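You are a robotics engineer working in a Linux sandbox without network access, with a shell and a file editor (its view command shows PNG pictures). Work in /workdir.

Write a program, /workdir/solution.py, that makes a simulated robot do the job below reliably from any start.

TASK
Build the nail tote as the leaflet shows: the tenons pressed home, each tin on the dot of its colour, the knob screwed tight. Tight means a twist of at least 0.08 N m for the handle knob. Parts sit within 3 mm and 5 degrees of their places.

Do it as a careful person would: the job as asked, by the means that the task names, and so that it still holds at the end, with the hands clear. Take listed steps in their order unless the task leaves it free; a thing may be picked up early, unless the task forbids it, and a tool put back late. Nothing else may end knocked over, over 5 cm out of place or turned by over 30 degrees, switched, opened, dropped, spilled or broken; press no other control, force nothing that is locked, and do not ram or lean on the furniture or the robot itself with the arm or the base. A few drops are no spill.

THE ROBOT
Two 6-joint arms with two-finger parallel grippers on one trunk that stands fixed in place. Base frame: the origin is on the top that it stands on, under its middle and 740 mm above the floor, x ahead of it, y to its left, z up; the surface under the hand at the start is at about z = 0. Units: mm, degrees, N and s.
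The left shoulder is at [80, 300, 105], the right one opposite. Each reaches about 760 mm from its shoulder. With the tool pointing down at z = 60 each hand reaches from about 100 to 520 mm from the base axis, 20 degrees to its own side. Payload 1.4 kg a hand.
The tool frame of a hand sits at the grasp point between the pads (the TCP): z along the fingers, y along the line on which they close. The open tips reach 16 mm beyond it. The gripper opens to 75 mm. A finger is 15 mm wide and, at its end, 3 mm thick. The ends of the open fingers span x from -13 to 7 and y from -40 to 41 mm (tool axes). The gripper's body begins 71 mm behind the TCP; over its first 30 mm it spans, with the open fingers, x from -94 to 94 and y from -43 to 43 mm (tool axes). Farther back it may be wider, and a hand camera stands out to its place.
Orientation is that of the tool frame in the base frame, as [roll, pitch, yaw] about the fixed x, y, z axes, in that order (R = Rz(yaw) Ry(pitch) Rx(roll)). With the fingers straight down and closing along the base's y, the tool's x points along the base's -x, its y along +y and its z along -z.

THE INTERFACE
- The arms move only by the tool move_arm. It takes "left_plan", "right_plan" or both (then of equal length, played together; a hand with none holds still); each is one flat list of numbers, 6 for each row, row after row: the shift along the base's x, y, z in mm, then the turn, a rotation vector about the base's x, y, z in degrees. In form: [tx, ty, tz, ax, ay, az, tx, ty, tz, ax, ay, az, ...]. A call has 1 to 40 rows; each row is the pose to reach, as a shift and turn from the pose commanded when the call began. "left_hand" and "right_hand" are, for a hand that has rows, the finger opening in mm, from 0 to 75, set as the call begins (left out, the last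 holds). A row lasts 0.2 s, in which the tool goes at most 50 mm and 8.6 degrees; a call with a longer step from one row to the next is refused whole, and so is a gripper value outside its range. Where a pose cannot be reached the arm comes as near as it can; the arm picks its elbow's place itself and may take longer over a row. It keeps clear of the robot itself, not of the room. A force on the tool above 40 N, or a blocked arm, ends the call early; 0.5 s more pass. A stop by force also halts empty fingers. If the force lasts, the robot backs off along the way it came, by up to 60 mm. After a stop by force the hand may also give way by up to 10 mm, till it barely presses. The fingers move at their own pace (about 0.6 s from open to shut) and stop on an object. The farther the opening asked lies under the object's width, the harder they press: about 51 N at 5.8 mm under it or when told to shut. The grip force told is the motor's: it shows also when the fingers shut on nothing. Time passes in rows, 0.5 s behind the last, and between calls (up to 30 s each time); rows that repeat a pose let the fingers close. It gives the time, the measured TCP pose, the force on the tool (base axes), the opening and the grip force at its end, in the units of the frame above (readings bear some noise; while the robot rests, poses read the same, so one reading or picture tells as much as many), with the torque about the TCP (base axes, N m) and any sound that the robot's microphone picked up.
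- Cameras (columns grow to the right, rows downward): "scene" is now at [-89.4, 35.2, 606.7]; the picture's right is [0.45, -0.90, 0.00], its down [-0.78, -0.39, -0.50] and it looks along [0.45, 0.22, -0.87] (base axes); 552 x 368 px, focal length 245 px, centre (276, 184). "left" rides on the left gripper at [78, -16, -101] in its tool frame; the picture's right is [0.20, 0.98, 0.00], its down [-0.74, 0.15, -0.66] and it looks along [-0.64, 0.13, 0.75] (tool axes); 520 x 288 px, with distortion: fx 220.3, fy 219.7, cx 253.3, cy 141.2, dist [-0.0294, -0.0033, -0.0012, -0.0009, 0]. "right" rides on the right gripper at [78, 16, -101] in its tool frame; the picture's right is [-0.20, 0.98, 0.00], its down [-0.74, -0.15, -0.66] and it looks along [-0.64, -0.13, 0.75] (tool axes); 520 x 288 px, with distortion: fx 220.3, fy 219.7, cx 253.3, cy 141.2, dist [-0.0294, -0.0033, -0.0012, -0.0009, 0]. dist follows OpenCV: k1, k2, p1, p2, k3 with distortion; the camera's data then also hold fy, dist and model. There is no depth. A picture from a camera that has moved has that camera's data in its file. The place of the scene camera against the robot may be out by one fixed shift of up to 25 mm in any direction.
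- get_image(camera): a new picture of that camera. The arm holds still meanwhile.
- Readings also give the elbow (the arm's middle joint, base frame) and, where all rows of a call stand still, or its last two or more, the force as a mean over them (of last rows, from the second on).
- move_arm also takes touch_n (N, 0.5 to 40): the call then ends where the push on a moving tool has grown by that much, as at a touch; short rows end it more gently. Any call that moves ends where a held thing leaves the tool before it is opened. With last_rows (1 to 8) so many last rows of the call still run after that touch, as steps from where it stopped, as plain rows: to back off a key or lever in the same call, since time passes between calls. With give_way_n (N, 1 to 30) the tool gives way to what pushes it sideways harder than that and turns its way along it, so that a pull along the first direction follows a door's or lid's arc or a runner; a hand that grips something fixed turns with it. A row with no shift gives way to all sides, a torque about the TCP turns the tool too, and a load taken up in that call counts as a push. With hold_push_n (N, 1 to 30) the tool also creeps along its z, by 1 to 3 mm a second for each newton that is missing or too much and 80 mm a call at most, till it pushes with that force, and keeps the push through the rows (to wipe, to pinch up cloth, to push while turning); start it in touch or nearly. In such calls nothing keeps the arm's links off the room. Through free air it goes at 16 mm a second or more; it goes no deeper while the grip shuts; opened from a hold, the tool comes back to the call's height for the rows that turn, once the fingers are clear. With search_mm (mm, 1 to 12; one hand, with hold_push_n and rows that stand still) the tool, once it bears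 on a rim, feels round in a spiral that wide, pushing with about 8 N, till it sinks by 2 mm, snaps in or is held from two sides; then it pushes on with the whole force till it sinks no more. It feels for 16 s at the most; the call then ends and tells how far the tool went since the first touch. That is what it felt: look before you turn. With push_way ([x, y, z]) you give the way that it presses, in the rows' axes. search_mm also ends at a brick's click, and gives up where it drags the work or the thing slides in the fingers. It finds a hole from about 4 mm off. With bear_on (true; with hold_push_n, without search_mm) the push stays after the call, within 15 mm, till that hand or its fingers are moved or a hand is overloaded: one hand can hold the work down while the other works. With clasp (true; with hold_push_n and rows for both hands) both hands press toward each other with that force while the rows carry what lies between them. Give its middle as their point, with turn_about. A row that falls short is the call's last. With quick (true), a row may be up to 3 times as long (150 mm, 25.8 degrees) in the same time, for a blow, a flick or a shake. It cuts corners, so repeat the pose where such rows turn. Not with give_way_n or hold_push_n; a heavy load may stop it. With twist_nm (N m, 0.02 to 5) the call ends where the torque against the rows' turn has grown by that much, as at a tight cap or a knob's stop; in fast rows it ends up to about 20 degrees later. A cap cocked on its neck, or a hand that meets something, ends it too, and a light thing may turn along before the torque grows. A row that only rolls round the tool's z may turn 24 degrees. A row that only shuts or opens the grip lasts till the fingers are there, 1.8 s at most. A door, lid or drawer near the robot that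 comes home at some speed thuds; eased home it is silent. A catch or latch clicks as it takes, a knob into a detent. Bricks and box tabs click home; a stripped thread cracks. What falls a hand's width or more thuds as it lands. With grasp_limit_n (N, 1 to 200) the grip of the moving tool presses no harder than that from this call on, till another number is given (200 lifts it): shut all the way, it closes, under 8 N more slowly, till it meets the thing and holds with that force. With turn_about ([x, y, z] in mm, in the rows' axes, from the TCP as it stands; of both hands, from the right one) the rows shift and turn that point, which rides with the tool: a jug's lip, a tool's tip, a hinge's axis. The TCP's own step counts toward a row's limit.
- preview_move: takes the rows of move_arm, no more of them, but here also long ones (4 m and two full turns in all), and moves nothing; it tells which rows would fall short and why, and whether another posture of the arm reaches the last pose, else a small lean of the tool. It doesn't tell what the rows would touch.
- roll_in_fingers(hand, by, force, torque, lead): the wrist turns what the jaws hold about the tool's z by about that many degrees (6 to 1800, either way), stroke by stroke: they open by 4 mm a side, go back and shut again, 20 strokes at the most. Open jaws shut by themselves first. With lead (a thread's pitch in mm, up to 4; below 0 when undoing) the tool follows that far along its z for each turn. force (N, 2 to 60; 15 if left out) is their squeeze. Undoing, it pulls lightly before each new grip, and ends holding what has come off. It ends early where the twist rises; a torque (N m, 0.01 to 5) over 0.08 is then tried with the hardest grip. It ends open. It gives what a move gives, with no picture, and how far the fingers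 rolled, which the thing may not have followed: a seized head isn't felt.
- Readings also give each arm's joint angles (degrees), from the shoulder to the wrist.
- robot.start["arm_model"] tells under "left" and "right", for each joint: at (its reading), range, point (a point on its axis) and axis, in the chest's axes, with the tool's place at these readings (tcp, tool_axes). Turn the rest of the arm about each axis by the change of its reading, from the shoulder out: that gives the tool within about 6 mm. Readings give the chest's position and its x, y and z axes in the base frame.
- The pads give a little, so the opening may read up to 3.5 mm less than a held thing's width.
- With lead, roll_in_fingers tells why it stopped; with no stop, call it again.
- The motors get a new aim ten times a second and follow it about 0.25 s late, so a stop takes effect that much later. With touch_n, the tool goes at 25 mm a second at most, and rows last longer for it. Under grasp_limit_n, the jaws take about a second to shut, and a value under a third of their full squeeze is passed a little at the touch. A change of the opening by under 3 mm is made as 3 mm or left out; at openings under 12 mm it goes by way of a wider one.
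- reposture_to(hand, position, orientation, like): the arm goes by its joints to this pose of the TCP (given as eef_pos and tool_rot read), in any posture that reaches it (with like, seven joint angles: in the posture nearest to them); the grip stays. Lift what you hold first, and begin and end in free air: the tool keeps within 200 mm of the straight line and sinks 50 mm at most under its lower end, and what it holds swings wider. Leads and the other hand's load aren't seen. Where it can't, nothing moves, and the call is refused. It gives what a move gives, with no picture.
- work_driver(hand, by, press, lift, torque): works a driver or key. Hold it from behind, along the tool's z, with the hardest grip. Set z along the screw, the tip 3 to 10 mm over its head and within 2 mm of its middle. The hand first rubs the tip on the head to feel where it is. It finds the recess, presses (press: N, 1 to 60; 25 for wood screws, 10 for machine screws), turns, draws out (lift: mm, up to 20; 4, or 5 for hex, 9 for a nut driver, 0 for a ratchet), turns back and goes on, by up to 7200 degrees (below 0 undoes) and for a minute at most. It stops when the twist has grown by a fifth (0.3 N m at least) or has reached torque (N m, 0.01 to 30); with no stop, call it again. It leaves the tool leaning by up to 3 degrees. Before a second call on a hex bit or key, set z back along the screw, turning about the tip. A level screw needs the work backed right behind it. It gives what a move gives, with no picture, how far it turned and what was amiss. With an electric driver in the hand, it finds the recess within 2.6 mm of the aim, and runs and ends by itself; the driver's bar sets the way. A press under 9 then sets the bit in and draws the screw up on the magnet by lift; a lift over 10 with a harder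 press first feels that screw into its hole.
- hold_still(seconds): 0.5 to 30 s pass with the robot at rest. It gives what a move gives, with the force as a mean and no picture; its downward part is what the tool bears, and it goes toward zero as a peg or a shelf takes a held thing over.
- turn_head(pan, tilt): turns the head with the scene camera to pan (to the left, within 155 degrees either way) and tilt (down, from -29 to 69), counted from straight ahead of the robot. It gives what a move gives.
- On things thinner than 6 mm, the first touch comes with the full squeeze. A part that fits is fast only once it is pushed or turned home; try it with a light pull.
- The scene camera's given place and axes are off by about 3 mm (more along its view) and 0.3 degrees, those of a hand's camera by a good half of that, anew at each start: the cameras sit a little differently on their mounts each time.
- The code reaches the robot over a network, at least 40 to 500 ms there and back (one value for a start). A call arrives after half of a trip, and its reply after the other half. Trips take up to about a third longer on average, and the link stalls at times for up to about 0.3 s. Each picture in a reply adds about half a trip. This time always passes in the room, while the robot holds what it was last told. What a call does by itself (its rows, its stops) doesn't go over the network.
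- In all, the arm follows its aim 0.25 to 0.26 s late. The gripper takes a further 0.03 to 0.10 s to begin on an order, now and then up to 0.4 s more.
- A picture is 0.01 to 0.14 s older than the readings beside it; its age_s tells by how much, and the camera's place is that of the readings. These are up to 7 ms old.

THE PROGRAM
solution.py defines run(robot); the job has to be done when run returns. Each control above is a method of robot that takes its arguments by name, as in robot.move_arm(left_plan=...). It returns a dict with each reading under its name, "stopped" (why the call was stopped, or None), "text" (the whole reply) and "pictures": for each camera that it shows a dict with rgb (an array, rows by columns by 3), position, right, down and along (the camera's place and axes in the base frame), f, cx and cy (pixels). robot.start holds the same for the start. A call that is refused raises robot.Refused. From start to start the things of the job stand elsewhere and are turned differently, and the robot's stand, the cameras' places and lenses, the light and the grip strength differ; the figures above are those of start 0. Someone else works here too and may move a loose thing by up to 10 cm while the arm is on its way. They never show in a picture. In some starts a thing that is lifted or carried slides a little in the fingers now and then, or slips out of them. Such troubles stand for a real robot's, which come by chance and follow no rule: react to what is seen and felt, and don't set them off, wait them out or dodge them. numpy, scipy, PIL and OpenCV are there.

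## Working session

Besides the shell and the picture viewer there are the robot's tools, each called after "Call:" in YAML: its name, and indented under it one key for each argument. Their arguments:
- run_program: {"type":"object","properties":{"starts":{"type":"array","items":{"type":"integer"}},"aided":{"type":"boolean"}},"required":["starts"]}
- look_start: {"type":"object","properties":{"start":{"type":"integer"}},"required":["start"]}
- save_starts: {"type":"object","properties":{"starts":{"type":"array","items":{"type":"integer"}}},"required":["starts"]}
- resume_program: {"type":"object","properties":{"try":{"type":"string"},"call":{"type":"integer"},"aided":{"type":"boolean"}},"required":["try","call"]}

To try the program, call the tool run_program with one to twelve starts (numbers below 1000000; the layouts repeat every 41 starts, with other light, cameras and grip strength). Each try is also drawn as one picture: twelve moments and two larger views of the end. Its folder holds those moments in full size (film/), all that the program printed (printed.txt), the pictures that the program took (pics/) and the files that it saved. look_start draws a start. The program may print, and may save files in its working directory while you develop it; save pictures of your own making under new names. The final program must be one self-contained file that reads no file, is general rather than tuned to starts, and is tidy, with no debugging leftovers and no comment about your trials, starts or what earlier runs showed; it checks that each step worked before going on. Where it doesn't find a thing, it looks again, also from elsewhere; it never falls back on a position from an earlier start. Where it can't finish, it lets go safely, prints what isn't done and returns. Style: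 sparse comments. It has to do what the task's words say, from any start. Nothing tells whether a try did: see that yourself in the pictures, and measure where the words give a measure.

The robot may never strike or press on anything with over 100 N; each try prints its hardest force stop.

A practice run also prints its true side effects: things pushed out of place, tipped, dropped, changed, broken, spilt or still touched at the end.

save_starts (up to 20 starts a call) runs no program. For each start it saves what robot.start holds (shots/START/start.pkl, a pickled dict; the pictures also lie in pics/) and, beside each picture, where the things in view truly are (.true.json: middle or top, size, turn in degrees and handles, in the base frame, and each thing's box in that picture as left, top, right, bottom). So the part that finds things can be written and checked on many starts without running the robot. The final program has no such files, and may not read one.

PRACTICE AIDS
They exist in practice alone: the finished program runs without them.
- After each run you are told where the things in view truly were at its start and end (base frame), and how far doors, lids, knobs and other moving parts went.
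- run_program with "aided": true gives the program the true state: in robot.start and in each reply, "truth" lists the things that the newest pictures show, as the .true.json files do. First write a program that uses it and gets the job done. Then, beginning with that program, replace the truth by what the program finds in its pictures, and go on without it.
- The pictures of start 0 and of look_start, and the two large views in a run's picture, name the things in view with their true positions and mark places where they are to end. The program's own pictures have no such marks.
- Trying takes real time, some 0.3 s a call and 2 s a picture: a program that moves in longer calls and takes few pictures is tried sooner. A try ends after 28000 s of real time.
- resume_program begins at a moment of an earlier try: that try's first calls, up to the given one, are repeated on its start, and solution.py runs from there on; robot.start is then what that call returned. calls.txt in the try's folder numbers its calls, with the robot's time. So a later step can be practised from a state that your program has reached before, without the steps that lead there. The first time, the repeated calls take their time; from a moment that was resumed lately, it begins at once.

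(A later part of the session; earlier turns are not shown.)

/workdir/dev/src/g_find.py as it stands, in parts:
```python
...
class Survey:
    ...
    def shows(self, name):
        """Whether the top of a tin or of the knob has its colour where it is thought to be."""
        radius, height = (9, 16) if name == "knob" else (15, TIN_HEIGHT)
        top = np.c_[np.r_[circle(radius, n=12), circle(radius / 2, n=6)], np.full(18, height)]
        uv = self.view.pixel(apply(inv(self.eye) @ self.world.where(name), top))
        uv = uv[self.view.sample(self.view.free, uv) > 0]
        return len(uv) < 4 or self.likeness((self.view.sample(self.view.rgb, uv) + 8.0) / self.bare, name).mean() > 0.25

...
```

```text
truly, at the start (base frame, mm): tote floor middle [316.0, 14.0, 7.0], turned -88.0 degrees; long divider middle [435.0, -10.0, 24.0], turned -90.0 degrees; tote side middle [475.0, -10.0, 24.0], turned -90.0 degrees; tote side middle [515.0, -10.0, 24.0], turned -90.0 degrees; red nail tin middle [256.0, -164.0, 29.0], turned 81.0 degrees; yellow nail tin middle [252.0, -256.0, 29.0], turned -34.0 degrees; blue nail tin middle [482.0, -299.0, 29.0], turned 15.0 degrees; white nail tin middle [127.0, 42.0, 29.0], turned -35.0 degrees; black nail tin middle [177.0, -294.0, 29.0], turned -16.0 degrees; orange nail tin middle [72.0, -110.0, 29.0], turned 24.0 degrees; handle rod middle [459.0, 240.0, 22.0], turned 0.0 degrees; cross divider middle [310.0, 197.0, 30.0], turned -90.0 degrees; cross divider middle [310.0, 239.0, 30.0], turned -90.0 degrees; tote end middle [310.0, 281.0, 87.0], turned -90.0 degrees; tote end middle [310.0, 323.0, 87.0], turned -90.0 degrees; handle knob middle [396.0, -200.0, 11.0], turned -128.0 degrees
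truly, at the end (base frame, mm): tote floor middle [255.0, 57.0, 7.0], turned -89.0 degrees; long divider middle [255.0, 57.0, 34.0], turned -90.0 degrees; tote side middle [313.0, 57.0, 34.0], turned -90.0 degrees; tote side middle [196.0, 56.0, 34.0], turned -89.0 degrees; red nail tin middle [256.0, -164.0, 29.0], turned 81.0 degrees; yellow nail tin middle [252.0, -256.0, 29.0], turned -34.0 degrees; blue nail tin middle [482.0, -299.0, 29.0], turned 15.0 degrees; white nail tin middle [281.0, 123.0, 43.0], turned 10.0 degrees; black nail tin middle [285.0, 57.0, 43.0], turned 54.0 degrees; orange nail tin middle [200.0, -160.0, 20.0], turned 55.0 degrees; handle rod middle [459.0, 240.0, 22.0], turned 0.0 degrees; cross divider middle [254.0, 88.0, 28.0], turned -90.0 degrees; cross divider middle [255.0, 26.0, 28.0], turned -89.0 degrees; tote end middle [256.0, -39.0, 85.0], turned -89.0 degrees; tote end middle [254.0, 153.0, 85.0], turned -89.0 degrees; handle knob middle [396.0, -200.0, 11.0], turned -128.0 degrees
>> mode False
  TROUBLE the orange is not where it was 101 [('set_tin', 2016), ('pla
>> LOST orange left t 620.5 [ 267.3 -128.9  161.7   18.6  -32.8 -112.6]
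>> found orange [ 200.7 -168.3   19.5] tilt 89 t 690 [-0.7  8.3  0.5] 90
  TROUBLE the orange is not where it was 108 [('set_tin', 2016), ('pla
>> LOST orange None t 702.6 [ 175.5 -150.9   19.3   26.8   85.   -27.3]
>> found orange [ 200.3 -167.7   19.9] tilt 89 t 775 [-0.3  7.7  0.1] 90
  TROUBLE the orange is not where it was 115 [('set_tin', 2016), ('pla
>> LOST orange None t 787.9 [ 176.1 -150.4   20.2   27.3   85.7  -27.2]
>> found orange [ 200.4 -167.7   19.9] tilt 89 t 859 [-0.4  7.7  0.1] 90
  TROUBLE the orange is not where it was 122 [('set_tin', 2016), ('pla
>> LOST orange None t 871.8 [ 176.1 -150.4   20.    27.3   85.6  -27.1]
>> found orange [ 200.3 -167.6   19.9] tilt 89 t 944 [-0.3  7.6  0.1] 90
  TROUBLE the orange is not where it was 129 [('set_tin', 2016), ('pla
>> LOST orange None t 957.1 [ 176.1 -150.2   20.1   27.2   85.8  -27.4]
>> found orange [ 200.3 -167.3   19.9] tilt 89 t 1029 [-0.3  7.3  0.1] 90
  TROUBLE the orange is not where it was 136 [('set_tin', 2016), ('pla
>> LOST orange None t 1041.8 [ 175.1 -150.7   19.7   27.    84.9  -27.4]
>> found orange [ 200.4 -167.6   19.6] tilt 89 t 1115 [-0.4  7.6  0.4] 90
  TROUBLE the orange is not where it was 143 [('set_tin', 2016), ('pla
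>> LOST orange None t 1127.2 [ 175.3 -150.2   19.6   27.    85.   -27.5]
>> verdict lon 0.0 sid 0.3 sid 1.2 red 285.3 yel 314.2 blu 389.4 whi 4.3 bla 1.0 ora 177.6 rod 300.0 cro 0.9 cro 0.2 end 0.5 end 0.6 kno 240.3
CRASH Lost('the orange is not where it was') [('make_handy', 1968), ('move_aside', 1952), ('pick', 1881), ('take', 1852)]

start 7: the program ran to its end; ended at 199 s after 55 calls; force stops 0; side effects: none; picture: runs/053_start7/film.png
truly, at the start (base frame, mm): tote floor middle [257.0, 167.0, 7.0], turned -112.0 degrees; long divider middle [435.0, 140.0, 24.0], turned -90.0 degrees; tote side middle [475.0, 140.0, 24.0], turned -90.0 degrees; tote side middle [515.0, 140.0, 24.0], turned -90.0 degrees; red nail tin middle [403.0, -86.0, 29.0], turned 139.0 degrees; yellow nail tin middle [290.0, -99.0, 29.0], turned 53.0 degrees; blue nail tin middle [533.0, -122.0, 29.0], turned 138.0 degrees; white nail tin middle [378.0, -15.0, 29.0], turned -71.0 degrees; black nail tin middle [280.0, -181.0, 29.0], turned -35.0 degrees; orange nail tin middle [64.0, 97.0, 29.0], turned 101.0 degrees; handle rod middle [459.0, 390.0, 22.0], turned 0.0 degrees; cross divider middle [310.0, 347.0, 30.0], turned -90.0 degrees; cross divider middle [310.0, 389.0, 30.0], turned -90.0 degrees; tote end middle [310.0, 431.0, 87.0], turned -90.0 degrees; tote end middle [310.0, 473.0, 87.0], turned -90.0 degrees; handle knob middle [186.0, -11.0, 11.0], turned -20.0 degrees
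truly, at the end (base frame, mm): tote floor middle [294.0, 103.0, 7.0], turned -111.0 degrees; long divider middle [435.0, 140.0, 24.0], turned -90.0 degrees; tote side middle [475.0, 140.0, 24.0], turned -90.0 degrees; tote side middle [515.0, 140.0, 24.0], turned -90.0 degrees; red nail tin middle [403.0, -86.0, 29.0], turned 139.0 degrees; yellow nail tin middle [290.0, -99.0, 29.0], turned 53.0 degrees; blue nail tin middle [533.0, -122.0, 29.0], turned 138.0 degrees; white nail tin middle [378.0, -15.0, 29.0], turned -71.0 degrees; black nail tin middle [280.0, -181.0, 29.0], turned -35.0 degrees; orange nail tin middle [64.0, 97.0, 29.0], turned 101.0 degrees; handle rod middle [459.0, 390.0, 22.0], turned 0.0 degrees; cross divider middle [310.0, 347.0, 30.0], turned -90.0 degrees; cross divider middle [310.0, 389.0, 30.0], turned -90.0 degrees; tote end middle [310.0, 431.0, 87.0], turned -90.0 degrees; tote end middle [310.0, 473.0, 87.0], turned -90.0 degrees; handle knob middle [174.0, -156.0, 11.0], turned -36.0 degrees
>> mode True
  TROUBLE the floor is not where it was 27 [('set_floor', 2005), ('pic
>> LOST floor None t 92.2 [ 243.   181.7   14.    -0.    -0.1 -112.6]
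>> found floor [283.1 118.1   7. ] tilt 0 t 185 [ 10.9 -15.1   0. ] 0
  TROUBLE no hand can get at the floor 32 [('set_floor', 2005), ('pick
  TROUBLE no hand can get at the floor 33 [('set_floor', 2005), ('pick
  TROUBLE no hand can get at the floor 34 [('set_floor', 2005), ('pick
  TROUBLE no hand can get at the floor 35 [('set_floor', 2005), ('pick
  TROUBLE no hand can get at the floor 36 [('set_floor', 2005), ('pick
  TROUBLE no hand can get at the floor 37 [('set_floor', 2005), ('pick
CRASH Blocked('no hand can get at the floor') [('attempt', 2572), ('set_floor', 2005), ('pick', 1881), ('take', 1842)]

start 8: the program ran to its end; ended at 2769 s after 376 calls; force stops 0; side effects: none; picture: runs/053_start8/film.png
truly, at the start (base frame, mm): tote floor middle [254.0, 69.0, 7.0], turned -33.0 degrees; long divider middle [435.0, 40.0, 24.0], turned -90.0 degrees; tote side middle [475.0, 40.0, 24.0], turned -90.0 degrees; tote side middle [515.0, 40.0, 24.0], turned -90.0 degrees; red nail tin middle [428.0, -101.0, 29.0], turned -159.0 degrees; yellow nail tin middle [410.0, -202.0, 29.0], turned -135.0 degrees; blue nail tin middle [487.0, -245.0, 29.0], turned 69.0 degrees; white nail tin middle [344.0, -103.0, 29.0], turned 173.0 degrees; black nail tin middle [235.0, -154.0, 29.0], turned 135.0 degrees; orange nail tin middle [157.0, -191.0, 29.0], turned 163.0 degrees; handle rod middle [459.0, 290.0, 22.0], turned 0.0 degrees; cross divider middle [310.0, 247.0, 30.0], turned -90.0 degrees; cross divider middle [310.0, 289.0, 30.0], turned -90.0 degrees; tote end middle [310.0, 331.0, 87.0], turned -90.0 degrees; tote end middle [310.0, 373.0, 87.0], turned -90.0 degrees; handle knob middle [343.0, -214.0, 11.0], turned -75.0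 degrees
truly, at the end (base frame, mm): tote floor middle [255.0, 64.0, 7.0], turned 89.0 degrees; long divider middle [435.0, 39.0, 24.0], turned -90.0 degrees; tote side middle [475.0, 38.0, 24.0], turned -90.0 degrees; tote side middle [515.0, 39.0, 24.0], turned -90.0 degrees; red nail tin middle [428.0, -101.0, 29.0], turned -159.0 degrees; yellow nail tin middle [410.0, -202.0, 29.0], turned -135.0 degrees; blue nail tin middle [487.0, -245.0, 29.0], turned 69.0 degrees; white nail tin middle [344.0, -103.0, 29.0], turned 173.0 degrees; black nail tin middle [235.0, -154.0, 29.0], turned 135.0 degrees; orange nail tin middle [157.0, -191.0, 29.0], turned 163.0 degrees; handle rod middle [460.0, 291.0, 22.0], turned 0.0 degrees; cross divider middle [255.0, 95.0, 28.0], turned -90.0 degrees; cross divider middle [471.0, 172.0, 22.0], turned 97.0 degrees; tote end middle [310.0, 331.0, 87.0], turned -90.0 degrees; tote end middle [310.0, 373.0, 87.0], turned -90.0 degrees; handle knob middle [343.0, -214.0, 11.0], turned -75.0 degrees
>> mode True
  TROUBLE the floor is not where it was 24 [('set_floor', 2005), ('pic
>> LOST floor left t 71.9 [247.1  72.2  89.3  -0.4   0.3 -32.6]
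>> found floor [245.3  76.9   7. ] tilt 0 t 156 [ 4.7 -5.9 -0. ] 0
  TROUBLE the cross 2 is not where it was 44 [('fit_panel', 2126), ('i
>> LOST cross 2 left t 282.8 [406.9  83.8 138.5 -16.1 -24.9   6.5]
  TROUBLE the cross 2 is not where it was 70 [('recover', 2552), ('hun
  TROUBLE the cross 2 is not where it was 96 [('recover', 2552), ('hun
  TROUBLE the cross 2 is not where it was 122 [('recover', 2552), ('hu
  TROUBLE the cross 2 is not where it was 148 [('recover', 2552), ('hu
  TROUBLE the cross 2 is not where it was 174 [('recover', 2552), ('hu
  TROUBLE the cross 2 is not where it was 200 [('recover', 2552), ('hu
CRASH Lost('the cross 2 is not where it was') [('attempt', 2571), ('recover', 2552), ('hunt', 2747), ('hunt', 1692)]

start 9: the program ran to its end; ended at 4415 s after 1280 calls; force stops 0; side effects: none; picture: runs/053_start9/film.png
truly, at the start (base frame, mm): tote floor middle [255.0, 212.0, 7.0], turned 176.0 degrees; long divider middle [435.0, 140.0, 24.0], turned -90.0 degrees; tote side middle [475.0, 140.0, 24.0], turned -90.0 degrees; tote side middle [515.0, 140.0, 24.0], turned -90.0 degrees; red nail tin middle [322.0, 13.0, 29.0], turned -73.0 degrees; yellow nail tin middle [212.0, 55.0, 29.0], turned -165.0 degrees; blue nail tin middle [121.0, 58.0, 29.0], turned -111.0 degrees; white nail tin middle [490.0, -157.0, 29.0], turned 117.0 degrees; black nail tin middle [374.0, -199.0, 29.0], turned -70.0 degrees; orange nail tin middle [363.0, -95.0, 29.0], turned -61.0 degrees; handle rod middle [459.0, 390.0, 22.0], turned 0.0 degrees; cross divider middle [310.0, 347.0, 30.0], turned -90.0 degrees; cross divider middle [310.0, 389.0, 30.0], turned -90.0 degrees; tote end middle [310.0, 431.0, 87.0], turned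 -90.0 degrees; tote end middle [310.0, 473.0, 87.0], turned -90.0 degrees; handle knob middle [412.0, 13.0, 11.0], turned 34.0 degrees
truly, at the end (base frame, mm): tote floor middle [265.0, 81.0, 7.0], turned -91.0 degrees; long divider middle [265.0, 81.0, 34.0], turned -91.0 degrees; tote side middle [322.0, 80.0, 34.0], turned -91.0 degrees; tote side middle [207.0, 83.0, 34.0], turned -91.0 degrees; red nail tin middle [237.0, 145.0, 43.0], turned 47.0 degrees; yellow nail tin middle [236.0, 83.0, 43.0], turned 103.0 degrees; blue nail tin middle [235.0, 18.0, 43.0], turned -121.0 degrees; white nail tin middle [295.0, 142.0, 43.0], turned 153.0 degrees; black nail tin middle [295.0, 80.0, 43.0], turned -43.0 degrees; orange nail tin middle [292.0, 18.0, 43.0], turned 87.0 degrees; handle rod middle [466.0, 386.0, 26.0], turned 171.0 degrees; cross divider middle [265.0, 112.0, 28.0], turned -91.0 degrees; cross divider middle [264.0, 50.0, 28.0], turned -92.0 degrees; tote end middle [263.0, -15.0, 85.0], turned -91.0 degrees; tote end middle [267.0, 177.0, 85.0], turned -91.0 degrees; handle knob middle [423.0, 13.0, 11.0], turned 20.0 degrees
>> mode False
  TROUBLE the white is not where it was 100 [('set_tin', 2016), ('plac
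>> LOST white right t 507.2 [383.1  22.2  93.1  -2.6   4.1  88. ]
>> found white [414.  -58.3  28.4] tilt 179 t 566 [12.  14.3  0.6] 0
  TROUBLE the white is not where it was 114 [('set_tin', 2016), ('plac
>> LOST white None t 618.0 [ 412.6  -56.5   56.6 -178.2   18.8    1.5]
>> found white [413.7 -58.2  28.5] tilt 178 t 677 [12.3 14.2  0.5] 0
  TROUBLE the white is not where it was 121 [('set_tin', 2016), ('plac
>> LOST white None t 685.4 [412.7 -57.4  58.2 177.  -29.9   1.9]
>> found white [425.2 -66.2  28.3] tilt 179 t 744 [11.8 14.2  0.7] 0
  TROUBLE the white is not where it was 128 [('set_tin', 2016), ('plac
>> LOST white None t 752.5 [424.5 -65.4  58.2  32.9 176.7  -1. ]
>> found white [ 450.5 -110.3   20.1] tilt 89 t 812 [13.5 14.3 -0.1] 90
  TROUBLE the black is not where it was 147 [('set_tin', 2016), ('plac
>> LOST black right t 908.9 [ 360.5 -210.7   62.9    0.6   -0.1   14.9]
>> found black [ 358.4 -211.2   29. ] tilt 0 t 965 [13.6 13.2  0. ] 0
  TROUBLE the orange is not where it was 162 [('set_tin', 2016), ('pla
>> LOST orange left t 1020.6 [328.6 -17.1  92.9   2.2   2.6 -98.6]
>> found orange [357.2 -12.8  20.7] tilt 89 t 1083 [12.8 12.8 -0.7] 90
  TROUBLE not all tins are on their dots 234 [('check_tins', 2073)]
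  TROUBLE not all tins are on their dots 270 [('check_tins', 2073)]
  TROUBLE the rod is not where it was 287 [('fit_rod', 2358), ('start_
>> LOST rod left t 1804.4 [373.7 350.5 123.9   4.3  -5.4 -90.1]
  TROUBLE the rod is not where it was 313 [('recover', 2552), ('hunt',
>> found rod [484.2 156.2  17.2] tilt 1 t 2769 [-18.2 229.8   8.8] 93
  TROUBLE the rod is not where it was 339 [('fit_rod', 2358), ('start_
>> LOST rod None t 2769.1 [484.2 155.2  17.2  -0.6  -0.6 -90.8]
  TROUBLE the rod is not where it was 365 [('recover', 2552), ('hunt',
  TROUBLE the rod is not where it was 391 [('recover', 2552), ('hunt',
  TROUBLE the rod is not where it was 417 [('recover', 2552), ('hunt',
>> found rod [481.4 148.5  17.3] tilt 1 t 4415 [-15.4 237.5   8.7] 93
  TROUBLE the rod is not where it was 429 [('fit_rod', 2358), ('start_
>> LOST rod None t 4415.2 [481.4 147.5  17.3  -1.1  -1.1 -91.2]
>> verdict lon 0.0 sid 1.1 sid 0.6 red 1.0 yel 1.3 blu 1.3 whi 0.9 bla 1.0 ora 0.6 rod 383.9 cro 0.8 cro 0.3 end 0.3 end 0.5 kno 213.5
CRASH Lost('the rod is not where it was') [('fit_rod', 2358), ('start_rod', 2343), ('pick', 1881), ('take', 1842)]

start 10: the program ran to its end; ended at 1618 s after 617 calls; force stops 0; side effects: none; picture: runs/053_start10/film.png
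truly, at the start (base frame, mm): tote floor middle [249.0, 142.0, 7.0], turned -85.0 degrees; long divider middle [385.0, 90.0, 24.0], turned -90.0 degrees; tote side middle [425.0, 90.0, 24.0], turned -90.0 degrees; tote side middle [465.0, 90.0, 24.0], turned -90.0 degrees; red nail tin middle [258.0, -47.0, 29.0], turned 125.0 degrees; yellow nail tin middle [244.0, -268.0, 29.0], turned -3.0 degrees; blue nail tin middle [92.0, -52.0, 29.0], turned 73.0 degrees; white nail tin middle [65.0, 86.0, 29.0], turned 152.0 degrees; black nail tin middle [185.0, -103.0, 29.0], turned 152.0 degrees; orange nail tin middle [507.0, -154.0, 29.0], turned 71.0 degrees; handle rod middle [409.0, 340.0, 22.0], turned 0.0 degrees; cross divider middle [260.0, 297.0, 30.0], turned -90.0 degrees; cross divider middle [260.0, 339.0, 30.0], turned -90.0 degrees; tote end middle [260.0, 381.0, 87.0], turned -90.0 degrees; tote end middle [260.0, 423.0, 87.0], turned -90.0 degrees; handle knob middle [108.0, 155.0, 11.0], turned 28.0 degrees
truly, at the end (base frame, mm): tote floor middle [245.0, 68.0, 7.0], turned -91.0 degrees; long divider middle [246.0, 68.0, 34.0], turned -91.0 degrees; tote side middle [304.0, 68.0, 34.0], turned -91.0 degrees; tote side middle [187.0, 69.0, 34.0], turned 89.0 degrees; red nail tin middle [279.0, -160.0, 29.0], turned 94.0 degrees; yellow nail tin middle [244.0, -268.0, 29.0], turned -3.0 degrees; blue nail tin middle [92.0, -52.0, 29.0], turned 73.0 degrees; white nail tin middle [65.0, 86.0, 29.0], turned 152.0 degrees; black nail tin middle [185.0, -103.0, 29.0], turned 152.0 degrees; orange nail tin middle [507.0, -154.0, 29.0], turned 71.0 degrees; handle rod middle [409.0, 340.0, 22.0], turned 0.0 degrees; cross divider middle [246.0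, 99.0, 28.0], turned -91.0 degrees; cross divider middle [245.0, 37.0, 28.0], turned -91.0 degrees; tote end middle [243.0, -27.0, 85.0], turned 89.0 degrees; tote end middle [248.0, 164.0, 85.0], turned -91.0 degrees; handle knob middle [108.0, 155.0, 11.0], turned 28.0 degrees
>> mode True
  TROUBLE the floor is not where it was 28 [('set_floor', 2006), ('put
>> LOST floor left t 106.5 [250.2  93.1  96.9  -1.4   2.9 -89.6]
>> found floor [250.6 142.7   7. ] tilt 0 t 194 [ 0.4 -0.7 -0. ] 0
  TROUBLE the end 1 is not where it was 57 [('fit_panel', 2126), ('ins
>> LOST end 1 left t 393.7 [261.7 235.  114.8  -7.3   0.7  -0.6]
>> found end 1 [252.9 265.5  27.7] tilt 96 t 457 [ 1.1 -1.5  0.3] 96
  TROUBLE the end 2 is not where it was 78 [('fit_panel', 2126), ('ins
>> LOST end 2 left t 599.9 [248.1 166.4  50.1  -1.2   0.2   0.1]
>> found end 2 [226.1 209.4  83. ] tilt 0 t 664 [ 0.9 -0.4 -0. ] 0
  TROUBLE the long is not where it was 95 [('fit_panel', 2126), ('inse
>> LOST long left t 762.8 [353.5  31.4 165.1  -8.5 -23.5 -53.3]
>> found long [388.1  78.6  27.9] tilt 38 t 825 [ 65.9 -12.6  20.1] 90
  TROUBLE the long is not where it was 103 [('fit_panel', 2126), ('ins
>> LOST long None t 850.3 [393.9  79.    8.4 -30.6 -25.9  84.4]
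>> found long [384.1  78.7  20.8] tilt 45 t 912 [ 69.9 -12.7  27.2] 90
  TROUBLE the long is not where it was 109 [('fit_panel', 2126), ('ins
>> LOST long None t 912.1 [398.2  78.    6.6 -36.2 -33.5  84.2]
>> found long [382.9  78.6  22.1] tilt 44 t 968 [ 71.1 -12.6  25.9] 90
  TROUBLE the long is not where it was 115 [('fit_panel', 2126), ('ins
>> LOST long None t 967.5 [396.8  77.9   7.7 -35.9 -33.1  84.3]
>> found long [387.7  73.   30.3] tilt 38 t 1026 [66.3 -7.  17.7] 90
  TROUBLE the long is not where it was 123 [('fit_panel', 2126), ('ins
>> LOST long None t 1052.0 [399.   74.4  13.7 -28.8 -27.9  86.8]
>> found long [453.3  65.9  47.7] tilt 90 t 1243 [0.7 0.1 0.3] 90
  TROUBLE the side 1 is not where it was 153 [('fit_panel', 2126), ('i
>> LOST side 1 left t 1386.8 [306.5  70.6  73.4  -0.5   1.2 -91.8]
>> found side 1 [402.5  91.5  22.1] tilt 90 t 1448 [ 0.5 -0.5 -0.1] 90
>> DONE 1604.3

start 13: the program ran to its end; ended at 904 s after 402 calls; force stops 0; side effects: none; picture: runs/053_start13/film.png
truly, at the start (base frame, mm): tote floor middle [220.0, 87.0, 7.0], turned 147.0 degrees; long divider middle [435.0, 40.0, 24.0], turned -90.0 degrees; tote side middle [475.0, 40.0, 24.0], turned -90.0 degrees; tote side middle [515.0, 40.0, 24.0], turned -90.0 degrees; red nail tin middle [466.0, -166.0, 29.0], turned -66.0 degrees; yellow nail tin middle [189.0, -277.0, 29.0], turned -87.0 degrees; blue nail tin middle [260.0, -268.0, 29.0], turned 75.0 degrees; white nail tin middle [488.0, -273.0, 29.0], turned 89.0 degrees; black nail tin middle [374.0, -230.0, 29.0], turned 36.0 degrees; orange nail tin middle [272.0, -185.0, 29.0], turned -176.0 degrees; handle rod middle [459.0, 290.0, 22.0], turned 0.0 degrees; cross divider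 middle [310.0, 247.0, 30.0], turned -90.0 degrees; cross divider middle [310.0, 289.0, 30.0], turned -90.0 degrees; tote end middle [310.0, 331.0, 87.0], turned -90.0 degrees; tote end middle [310.0, 373.0, 87.0], turned -90.0 degrees; handle knob middle [129.0, -113.0, 11.0], turned 157.0 degrees
truly, at the end (base frame, mm): tote floor middle [254.0, 75.0, 7.0], turned -91.0 degrees; long divider middle [254.0, 75.0, 34.0], turned -91.0 degrees; tote side middle [312.0, 75.0, 34.0], turned -91.0 degrees; tote side middle [196.0, 76.0, 34.0], turned -91.0 degrees; red nail tin middle [466.0, -166.0, 29.0], turned -66.0 degrees; yellow nail tin middle [189.0, -277.0, 29.0], turned -87.0 degrees; blue nail tin middle [260.0, -268.0, 29.0], turned 75.0 degrees; white nail tin middle [508.0, -60.0, 20.0], turned -93.0 degrees; black nail tin middle [374.0, -230.0, 29.0], turned 36.0 degrees; orange nail tin middle [272.0, -185.0, 29.0], turned -176.0 degrees; handle rod middle [459.0, 290.0, 22.0], turned 0.0 degrees; cross divider middle [254.0, 106.0, 28.0], turned -91.0 degrees; cross divider middle [253.0, 44.0, 28.0], turned -91.0 degrees; tote end middle [252.0, -21.0, 85.0], turned -91.0 degrees; tote end middle [256.0, 171.0, 85.0], turned -91.0 degrees; handle knob middle [129.0, -113.0, 11.0], turned 157.0 degrees
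>> mode False
  TROUBLE the white is not where it was 86 [('set_tin', 2016), ('place
>> LOST white None t 531.6 [424.8 527.1  -0.    0.   -0.   -0.2]
>> found white [ 482.2 -276.5   29. ] tilt 0 t 598 [ 5.8  3.5 -0. ] 0
  TROUBLE the white is not where it was 94 [('set_tin', 2016), ('place
>> LOST white right t 617.1 [452.7 -89.4 106.3  -3.1   3.4  56.5]
>> found white [503.4 -63.8  19.1] tilt 90 t 678 [4.6 3.8 0.9] 90
  TROUBLE the white is not where it was 100 [('set_tin', 2016), ('plac
>> LOST white None t 678.5 [ 532.4  -65.5   19.  -125.4    3.7  125.8]
>> found white [503.  -63.6  18.9] tilt 90 t 735 [5.  3.6 1.1] 90
  TROUBLE the white is not where it was 106 [('set_tin', 2016), ('plac
>> LOST white None t 734.8 [ 532.   -65.2   18.7 -125.1    3.6  126.1]
>> found white [502.3 -62.8  19.2] tilt 89 t 790 [5.7 2.8 0.8] 90
  TROUBLE the white is not where it was 112 [('set_tin', 2016), ('plac
>> LOST white None t 790.3 [ 531.2  -64.4   18.8 -124.8    3.5  126.5]
>> found white [502.  -62.4  19.3] tilt 90 t 847 [6.  2.4 0.7] 90
  TROUBLE the white is not where it was 118 [('set_tin', 2016), ('plac
>> LOST white None t 847.2 [ 530.9  -63.9   19.3 -125.6    3.5  125.8]
>> found white [501.3 -62.   19.9] tilt 88 t 903 [6.7 2.  0.1] 90
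  TROUBLE the white is not where it was 124 [('set_tin', 2016), ('plac
>> LOST white None t 903.0 [ 530.2  -64.2   19.  -123.1    4.7  127. ]
>> verdict lon 0.0 sid 1.4 sid 0.4 red 387.4 yel 354.8 blu 283.9 whi 298.6 bla 317.9 ora 197.5 rod 321.1 cro 0.8 cro 0.3 end 0.3 end 0.4 kno 195.3
CRASH Lost('the white is not where it was') [('set_tin', 2016), ('place_tin', 2029), ('pick', 1881), ('take', 1842)]

start 14: the program ran to its end; ended at 444 s after 280 calls; force stops 3, the hardest at 40 N; side effects: none; picture: runs/053_start14/film.png
truly, at the start (base frame, mm): tote floor middle [260.0, 211.0, 7.0], turned 6.0 degrees; long divider middle [435.0, 140.0, 24.0], turned -90.0 degrees; tote side middle [475.0, 140.0, 24.0], turned -90.0 degrees; tote side middle [515.0, 140.0, 24.0], turned -90.0 degrees; red nail tin middle [75.0, 108.0, 29.0], turned -23.0 degrees; yellow nail tin middle [284.0, -37.0, 29.0], turned 132.0 degrees; blue nail tin middle [427.0, -101.0, 29.0], turned -148.0 degrees; white nail tin middle [318.0, -111.0, 29.0], turned 77.0 degrees; black nail tin middle [415.0, 7.0, 29.0], turned 19.0 degrees; orange nail tin middle [169.0, -103.0, 29.0], turned 179.0 degrees; handle rod middle [459.0, 390.0, 22.0], turned 0.0 degrees; cross divider middle [310.0, 347.0, 30.0], turned -90.0 degrees; cross divider middle [310.0, 389.0, 30.0], turned -90.0 degrees; tote end middle [310.0, 431.0, 87.0], turned -90.0 degrees; tote end middle [310.0, 473.0, 87.0], turned -90.0 degrees; handle knob middle [315.0, -185.0, 11.0], turned 47.0 degrees
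truly, at the end (base frame, mm): tote floor middle [262.0, 87.0, 7.0], turned -91.0 degrees; long divider middle [435.0, 140.0, 24.0], turned -90.0 degrees; tote side middle [475.0, 140.0, 24.0], turned -90.0 degrees; tote side middle [515.0, 140.0, 24.0], turned -90.0 degrees; red nail tin middle [75.0, 108.0, 29.0], turned -23.0 degrees; yellow nail tin middle [209.0, -213.0, 29.0], turned 117.0 degrees; blue nail tin middle [427.0, -101.0, 29.0], turned -148.0 degrees; white nail tin middle [318.0, -112.0, 29.0], turned 77.0 degrees; black nail tin middle [415.0, 7.0, 29.0], turned 19.0 degrees; orange nail tin middle [169.0, -103.0, 29.0], turned 179.0 degrees; handle rod middle [459.0, 390.0, 22.0], turned 0.0 degrees; cross divider middle [263.0, 118.0, 28.0], turned -91.0 degrees; cross divider middle [262.0, 56.0, 28.0], turned -91.0 degrees; tote end middle [249.0, -119.0, 6.0], turned -44.0 degrees; tote end middle [310.0, 473.0, 87.0], turned -90.0 degrees; handle knob middle [315.0, -185.0, 11.0], turned 47.0 degrees
>> mode False
  TROUBLE the tenon of the end 1 does not snap home 57 [('fit_panel', 
  TROUBLE stopped in row 4 (left hand): the force on the tool passed i
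  TROUBLE the tenon of the end 1 does not snap home 61 [('fit_panel', 
  TROUBLE the tenon of the end 1 does not snap home 63 [('fit_panel', 
  TROUBLE stopped in row 4 (left hand): the force on the tool passed i
  TROUBLE the tenon of the end 1 does not snap home 67 [('fit_panel', 
  TROUBLE stopped in row 4 (left hand): the force on the tool passed i
>> verdict lon 181.2 sid 164.5 sid 202.6 red 165.6 yel 301.9 blu 233.0 whi 262.4 bla 147.8 ora 175.6 rod 381.4 cro 0.3 cro 0.7 end 127.3 end 293.7 kno
CRASH Trouble('stopped in row 4 (left hand): the force on the tool passed its limit at 40 N (the readings  [('press', 1150), ('send', 2764), ('send', 2701), ('send', 1024)]

start 15: the program ran to its end; ended at 1720 s after 827 calls; force stops 0; side effects: none; picture: runs/053_start15/film.png
truly, at the start (base frame, mm): tote floor middle [250.0, 284.0, 7.0], turned 0.0 degrees; long divider middle [435.0, 240.0, 24.0], turned -90.0 degrees; tote side middle [475.0, 240.0, 24.0], turned -90.0 degrees; tote side middle [515.0, 240.0, 24.0], turned -90.0 degrees; red nail tin middle [316.0, 128.0, 29.0], turned -157.0 degrees; yellow nail tin middle [452.0, 45.0, 29.0], turned 73.0 degrees; blue nail tin middle [378.0, -95.0, 29.0], turned -174.0 degrees; white nail tin middle [74.0, 66.0, 29.0], turned 57.0 degrees; black nail tin middle [237.0, 120.0, 29.0], turned 49.0 degrees; orange nail tin middle [292.0, 31.0, 29.0], turned -64.0 degrees; handle rod middle [459.0, 490.0, 22.0], turned 0.0 degrees; cross divider middle [310.0, 447.0, 30.0], turned -90.0 degrees; cross divider middle [310.0, 489.0, 30.0], turned -90.0 degrees; tote end middle [310.0, 531.0, 87.0], turned -90.0 degrees; tote end middle [310.0, 573.0, 87.0], turned -90.0 degrees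; handle knob middle [11.0, 190.0, 11.0], turned -61.0 degrees
truly, at the end (base frame, mm): tote floor middle [250.0, 73.0, 7.0], turned -91.0 degrees; long divider middle [251.0, 73.0, 34.0], turned -91.0 degrees; tote side middle [308.0, 72.0, 34.0], turned 89.0 degrees; tote side middle [192.0, 74.0, 34.0], turned -91.0 degrees; red nail tin middle [222.0, 137.0, 43.0], turned 177.0 degrees; yellow nail tin middle [221.0, 74.0, 43.0], turned 90.0 degrees; blue nail tin middle [240.0, -154.0, 20.0], turned 59.0 degrees; white nail tin middle [280.0, 135.0, 43.0], turned 10.0 degrees; black nail tin middle [280.0, 73.0, 43.0], turned 31.0 degrees; orange nail tin middle [277.0, 9.0, 43.0], turned 64.0 degrees; handle rod middle [459.0, 490.0, 22.0], turned 0.0 degrees; cross divider middle [251.0, 104.0, 28.0], turned -91.0 degrees; cross divider middle [250.0, 42.0, 28.0], turned -92.0 degrees; tote end middle [248.0, -23.0, 85.0], turned -91.0 degrees; tote end middle [252.0, 169.0, 85.0], turned -91.0 degrees; handle knob middle [11.0, 190.0, 11.0], turned -61.0 degrees
>> mode False
  TROUBLE the orange is not where it was 27 [('set_floor', 2000), ('mo
>> LOST orange None t 87.5 [291.1  24.3  -0.   -0.   -0.    0. ]
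>> found orange [237.1  40.8  29. ] tilt 0 t 151 [ 0.9  6.2 -0. ] 0
  TROUBLE the orange is not where it was 129 [('set_tin', 2016), ('pla
>> LOST orange left t 804.4 [ 179.2 -257.5   61.3    0.     0.2  -76.3]
>> found orange [ 177.5 -251.5   29. ] tilt 0 t 875 [0.5 6.5 0. ] 0
  TROUBLE the red is not where it was 144 [('set_tin', 2016), ('place_
>> LOST red right t 945.5 [180.8  49.3  92.5  -0.7   3.   45.3]
>> found red [126.2 -58.3  29. ] tilt 0 t 1012 [-0.2  6.3 -0. ] 0
  TROUBLE the blue is not where it was 166 [('set_tin', 2016), ('place
>> LOST blue left t 1122.7 [418.8 137.4 200.9  -3.8 -15.5 -38.1]
>> found blue [515.4  43.3  20.5] tilt 90 t 1181 [ 1.6  5.7 -0.5] 90
  TROUBLE the blue is not where it was 180 [('set_tin', 2016), ('place
>> LOST blue None t 1238.0 [495.7  57.1  19.6  27.4  85.4 -23.6]
>> found blue [517.   45.7  19.1] tilt 89 t 1301 [2.  4.3 0.9] 90
  TROUBLE the blue is not where it was 194 [('set_tin', 2016), ('place
>> LOST blue None t 1358.9 [496.6  52.6  18.8  26.5  86.  -25.4]
>> found blue [515.8  45.5  20.1] tilt 89 t 1422 [ 2.2  4.5 -0.1] 90
  TROUBLE the blue is not where it was 209 [('set_tin', 2016), ('place
>> LOST blue None t 1498.8 [ 262.8 -176.2   20.8  -23.9  -87.2  -24.1]
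>> found blue [ 239.3 -160.8   20. ] tilt 89 t 1566 [ 0.7  6.8 -0. ] 90
  TROUBLE the blue is not where it was 216 [('set_tin', 2016), ('place
>> LOST blue None t 1570.8 [ 263.6 -175.3   20.  -108.1   30.9  111. ]
>> found blue [ 239.4 -160.9   20. ] tilt 89 t 1633 [0.6 6.9 0. ] 90
  TROUBLE the blue is not where it was 223 [('set_tin', 2016), ('place
>> LOST blue None t 1637.8 [ 263.8 -175.5   19.8 -107.7   30.4  111.2]
>> found blue [ 239.4 -160.9   19.8] tilt 89 t 1701 [0.6 6.9 0.2] 90
  TROUBLE the blue is not where it was 230 [('set_tin', 2016), ('place
>> LOST blue None t 1710.4 [ 263.8 -175.3   19.5 -108.5   30.1  111. ]
>> verdict lon 1.0 sid 0.4 sid 0.3 red 1.0 yel 0.4 blu 168.0 whi 0.5 bla 1.2 ora 1.0 rod 482.2 cro 0.3 cro 0.7 end 0.2 end 0.3 kno 356.4
CRASH Lost('the blue is not where it was') [('make_handy', 1967), ('move_aside', 1952), ('pick', 1881), ('take', 1852)]

start 17: the program ran to its end; ended at 1817 s after 1091 calls; force stops 0; side effects: none; picture: runs/053_start17/film.png
truly, at the start (base frame, mm): tote floor middle [195.0, 103.0, 7.0], turned 168.0 degrees; long divider middle [385.0, 90.0, 24.0], turned -90.0 degrees; tote side middle [425.0, 90.0, 24.0], turned -90.0 degrees; tote side middle [465.0, 90.0, 24.0], turned -90.0 degrees; red nail tin middle [240.0, -227.0, 29.0], turned 133.0 degrees; yellow nail tin middle [84.0, -62.0, 29.0], turned 150.0 degrees; blue nail tin middle [494.0, -159.0, 29.0], turned -169.0 degrees; white nail tin middle [101.0, -181.0, 29.0], turned -80.0 degrees; black nail tin middle [354.0, -51.0, 29.0], turned 119.0 degrees; orange nail tin middle [263.0, -141.0, 29.0], turned 90.0 degrees; handle rod middle [409.0, 340.0, 22.0], turned 0.0 degrees; cross divider middle [260.0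, 297.0, 30.0], turned -90.0 degrees; cross divider middle [260.0, 339.0, 30.0], turned -90.0 degrees; tote end middle [260.0, 381.0, 87.0], turned -90.0 degrees; tote end middle [260.0, 423.0, 87.0], turned -90.0 degrees; handle knob middle [397.0, -198.0, 11.0], turned 145.0 degrees
truly, at the end (base frame, mm): tote floor middle [236.0, 70.0, 7.0], turned -91.0 degrees; long divider middle [236.0, 70.0, 34.0], turned -92.0 degrees; tote side middle [294.0, 69.0, 34.0], turned -91.0 degrees; tote side middle [178.0, 71.0, 34.0], turned -91.0 degrees; red nail tin middle [208.0, 133.0, 43.0], turned -155.0 degrees; yellow nail tin middle [207.0, 70.0, 43.0], turned 59.0 degrees; blue nail tin middle [205.0, 7.0, 43.0], turned 25.0 degrees; white nail tin middle [267.0, 130.0, 43.0], turned -36.0 degrees; black nail tin middle [266.0, 68.0, 43.0], turned 118.0 degrees; orange nail tin middle [264.0, 7.0, 43.0], turned 10.0 degrees; handle rod middle [236.0, 71.0, 144.0], turned -1.0 degrees; cross divider middle [236.0, 101.0, 28.0], turned -92.0 degrees; cross divider middle [235.0, 39.0, 28.0], turned -91.0 degrees; tote end middle [233.0, -26.0, 85.0], turned -91.0 degrees; tote end middle [238.0, 166.0, 85.0], turned -91.0 degrees; handle knob middle [234.0, -43.0, 144.0], turned 179.0 degrees
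>> mode False
  TROUBLE the left arm would meet the robot 96 [('set_tin', 2016), ('p
  TROUBLE the right arm would meet the robot 99 [('set_tin', 2016), ('
  TROUBLE the yellow is not where it was 135 [('set_tin', 2016), ('pla
>> LOST yellow right t 740.0 [165.2  42.   84.3  -0.2   0.5  75.2]
>> found yellow [ 86.9 -74.5  19.8] tilt 89 t 806 [-2.9 -4.5  0.2] 90
  TROUBLE the blue is not where it was 162 [('set_tin', 2016), ('place
>> LOST blue right t 945.0 [ 241.5 -158.2   65.5    0.3   -0.5   29.9]
>> found blue [ 313.  -188.1   19.2] tilt 90 t 1006 [-3.  -2.9  0.8] 90
  TROUBLE the blue is not where it was 176 [('set_tin', 2016), ('place
>> LOST blue left t 1073.1 [ 190.3 -135.2  158.3   -2.7   -3.9  -66.1]
>> found blue [ 234.1 -131.5   29. ] tilt 0 t 1136 [-2.1 -5.5  0. ] 0
  TROUBLE the knob is not where it was 235 [('fit_knob', 2389), ('star
>> LOST knob right t 1386.0 [ 399.3 -194.7   57.8   -0.     0.2   16.2]
>> found knob [ 400.  -192.3   10.7] tilt 0 t 1464 [-3.  -4.7  0.3] 0
>> DONE 1804.5
>> verdict lon 0.0 sid 0.4 sid 0.4 red 0.6 yel 0.7 blu 1.3 whi 1.8 bla 1.6 ora 0.5 rod 1.1 cro 0.8 cro 0.3 end 0.7 end 0.4 kno 1.3
```

```bash
cd /workdir/dev
grep -n -A32 "CK end 1" ../runs/053_start14/log.txt | cut -c1-170
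```

```text
75:== CK end 1 call 135 pic 48 t 216.6
76-  see 49 l long 0.20 side1 0.37 side2 0.38 end1 0.53 end2 0.51 rod 0.19
77-  see 50 l long 0.71 side1 0.71 side2 0.76 end1 0.60 end2 0.50 rod 0.21
78-  pick end 1 left [ 10.8  -1.8 -33.6] [-1.4  3.5  1.3] [-0.1  0.6  1.4] 18.7
79-  grip left 0 11.6 59.0
80-  see 51 l floor 0.80 long 0.85 side1 0.81 side2 0.62 cross1 0.60 cross2 0.51 end1 0.72 rod 0.45
81-  see 52 r floor 0.57 side1 0.14 side2 0.22 cross1 0.75 cross2 0.69 end1 0.47 end2 0.58
82-  see 53 l floor 0.69 long 0.75 side1 0.78 side2 0.62 cross1 0.65 cross2 0.52 end1 0.71 rod 0.53
83-  see 54 r floor 0.49 side1 0.09 side2 0.25 cross1 0.12 cross2 0.74 end1 0.48 end2 0.21
84-  tenon (-1, -1, 1) [ 0.1  2.1  1.   3.1  9.3 11.9] [ -6.7 -19.   -1.1  -2.9   0.8  -0.5]
85-  grip left 25.0 25.4 0.0
86-  see 55 l floor 0.75 long 0.84 side1 0.78 side2 0.73 cross1 0.63 cross2 0.47 end1 0.04 rod 0.43
87-  see 56 r 
88-  lift 0.16177092797634962
89-  see 57 l floor 0.97 long 0.71 side1 0.89 side2 0.71 cross2 0.22 end1 0.03
90-  press end 1 32 0
91-  TROUBLE the tenon of the end 1 does not snap home 57 [('fit_panel', 2130)]
92-  see 58 s floor 0.82 long 0.78 side1 0.52 side2 0.75 cross1 0.68 cross2 0.52 end1 0.05 end2 0.61 rod 0.38
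93-  see 59 l floor 0.94 long 0.68 side1 0.89 side2 0.72 cross2 0.28 end1 0.05
94-  !! t=307 stopped in row 4 (left hand): the force on the tool passed its limit at 40 N (the readings are from after the stop); the commanded pose is now the measured 
95-  TROUBLE stopped in row 4 (left hand): the force on the tool passed its limit a 59 [('fit_panel', 2128), ('press_home', 2247), ('press', 1150), ('send', 2764)]
96-  see 60 s floor 0.82 long 0.80 side1 0.53 side2 0.75 cross1 0.67 cross2 0.51 end1 0.05 end2 0.61 rod 0.39
97-  see 61 l floor 0.96 long 0.72 side1 0.88 side2 0.71 cross2 0.33 end1 0.04
98-  press end 1 32 0
99-  TROUBLE the tenon of the end 1 does not snap home 61 [('fit_panel', 2130)]
100-  see 62 s floor 0.83 long 0.79 side1 0.51 side2 0.75 cross1 0.67 cross2 0.51 end1 0.05 end2 0.60 rod 0.40
101-  see 63 l floor 0.98 long 0.71 side1 0.88 side2 0.72 cross2 0.30 end1 0.05
102-  press end 1 32 0
103-  TROUBLE the tenon of the end 1 does not snap home 63 [('fit_panel', 2130)]
104-  see 64 s floor 0.83 long 0.79 side1 0.51 side2 0.74 cross1 0.68 cross2 0.52 end1 0.05 end2 0.60 rod 0.39
105-  see 65 l floor 0.97 long 0.72 side1 0.88 side2 0.72 cross2 0.37 end1 0.05
106-  !! t=386 stopped in row 4 (left hand): the force on the tool passed its limit at 40 N (the readings are from after the stop); the commanded pose is now the measured
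107-  TROUBLE stopped in row 4 (left hand): the force on the tool passed its limit a 65 [('fit_panel', 2128), ('press_home', 2247), ('press', 1150), ('send', 2764)]
```

```bash
cd /workdir/dev; cat mont.py | head -20; python3 mont.py /tmp/a.png 2 0.72 ../runs/053_start14/o05{2,3,4,5}_*.jpg; sed -n 55,74p ../runs/053_start14/log.txt | cut -c1-150
```

```text
import sys
from PIL import Image, ImageDraw
# usage: mont.py out cols scale [rot] files...
out,cols,scale=sys.argv[1],int(sys.argv[2]),float(sys.argv[3]); fs=sys.argv[4:]
rot=fs[0]=='rot'
if rot: fs=fs[1:]
ims=[]
for f in fs:
    im=Image.open(f).convert('RGB')
    if rot and 'scene' not in f: im=im.rotate(180)
    im=im.resize((int(im.width*scale),int(im.height*scale)),Image.LANCZOS)
    ImageDraw.Draw(im).text((3,3),f.split('/')[-1],fill=(255,0,255)); ims.append(im)
w=max(i.width for i in ims); h=max(i.height for i in ims)
M=Image.new('RGB',(w*cols,h*((len(ims)+cols-1)//cols)))
for i,im in enumerate(ims): M.paste(im,(w*(i%cols),h*(i//cols)))
M.save(out)
  see 38 r floor 0.49 long 0.49 side1 0.80 side2 0.22 cross1 0.40 cross2 0.49 end1 0.28 end2 0.25
  lift 0.8182432458865624
  see 39 l floor 0.83 long 0.90 side1 0.86 side2 0.73 cross1 0.46
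  press cross 1 17 1
== CK cross 2 call 94 pic 39 t 153.2
  see 40 l floor 0.46 long 0.63 side1 0.70 side2 0.70 cross2 0.54 end1 0.44 end2 0.59 rod 0.21
  see 41 l long 0.59 side1 0.68 side2 0.76 cross2 0.57 end1 0.49 end2 0.73 rod 0.23
  pick cross 2 left [ -1.1   0.1 -22.6] [0.3 1.4 1.5] [ 0.7 -0.9  0.6] 13.3
  grip left 0 7.3 59.3
  see 42 l floor 0.83 long 0.77 cross1 0.69 cross2 0.62 rod 0.42
  see 43 r floor 0.53 long 0.54 side1 0.16 side2 0.12 cross1 0.81 cross2 0.38 end1 0.36 end2 0.28
  see 44 l floor 0.80 cross1 0.66 cross2 0.29 rod 0.49
  see 45 r floor 0.52 long 0.49 side1 0.17 side2 0.12 cross1 0.68 cross2 0.45 end1 0.44 end2 0.17
  tenon (1, 1, 1) [ 4.2  4.7  7.3  3.3 11.2 11.1] [0.9 2.4 1.2 0.3 0.1 0.6]
  grip left 21.0 21.1 0.1
  see 46 l floor 0.77 long 0.85 cross1 0.70 cross2 0.38 rod 0.41
  see 47 r floor 0.50 long 0.50 side1 0.16 side2 0.30 cross1 0.34 cross2 0.37 end1 0.39 end2 0.33 rod 0.27
  lift -0.49375530290450886
  see 48 l floor 0.73 long 0.76 side1 0.79 side2 0.71 cross1 0.41 cross2 0.33
  press cross 2 17 1
```

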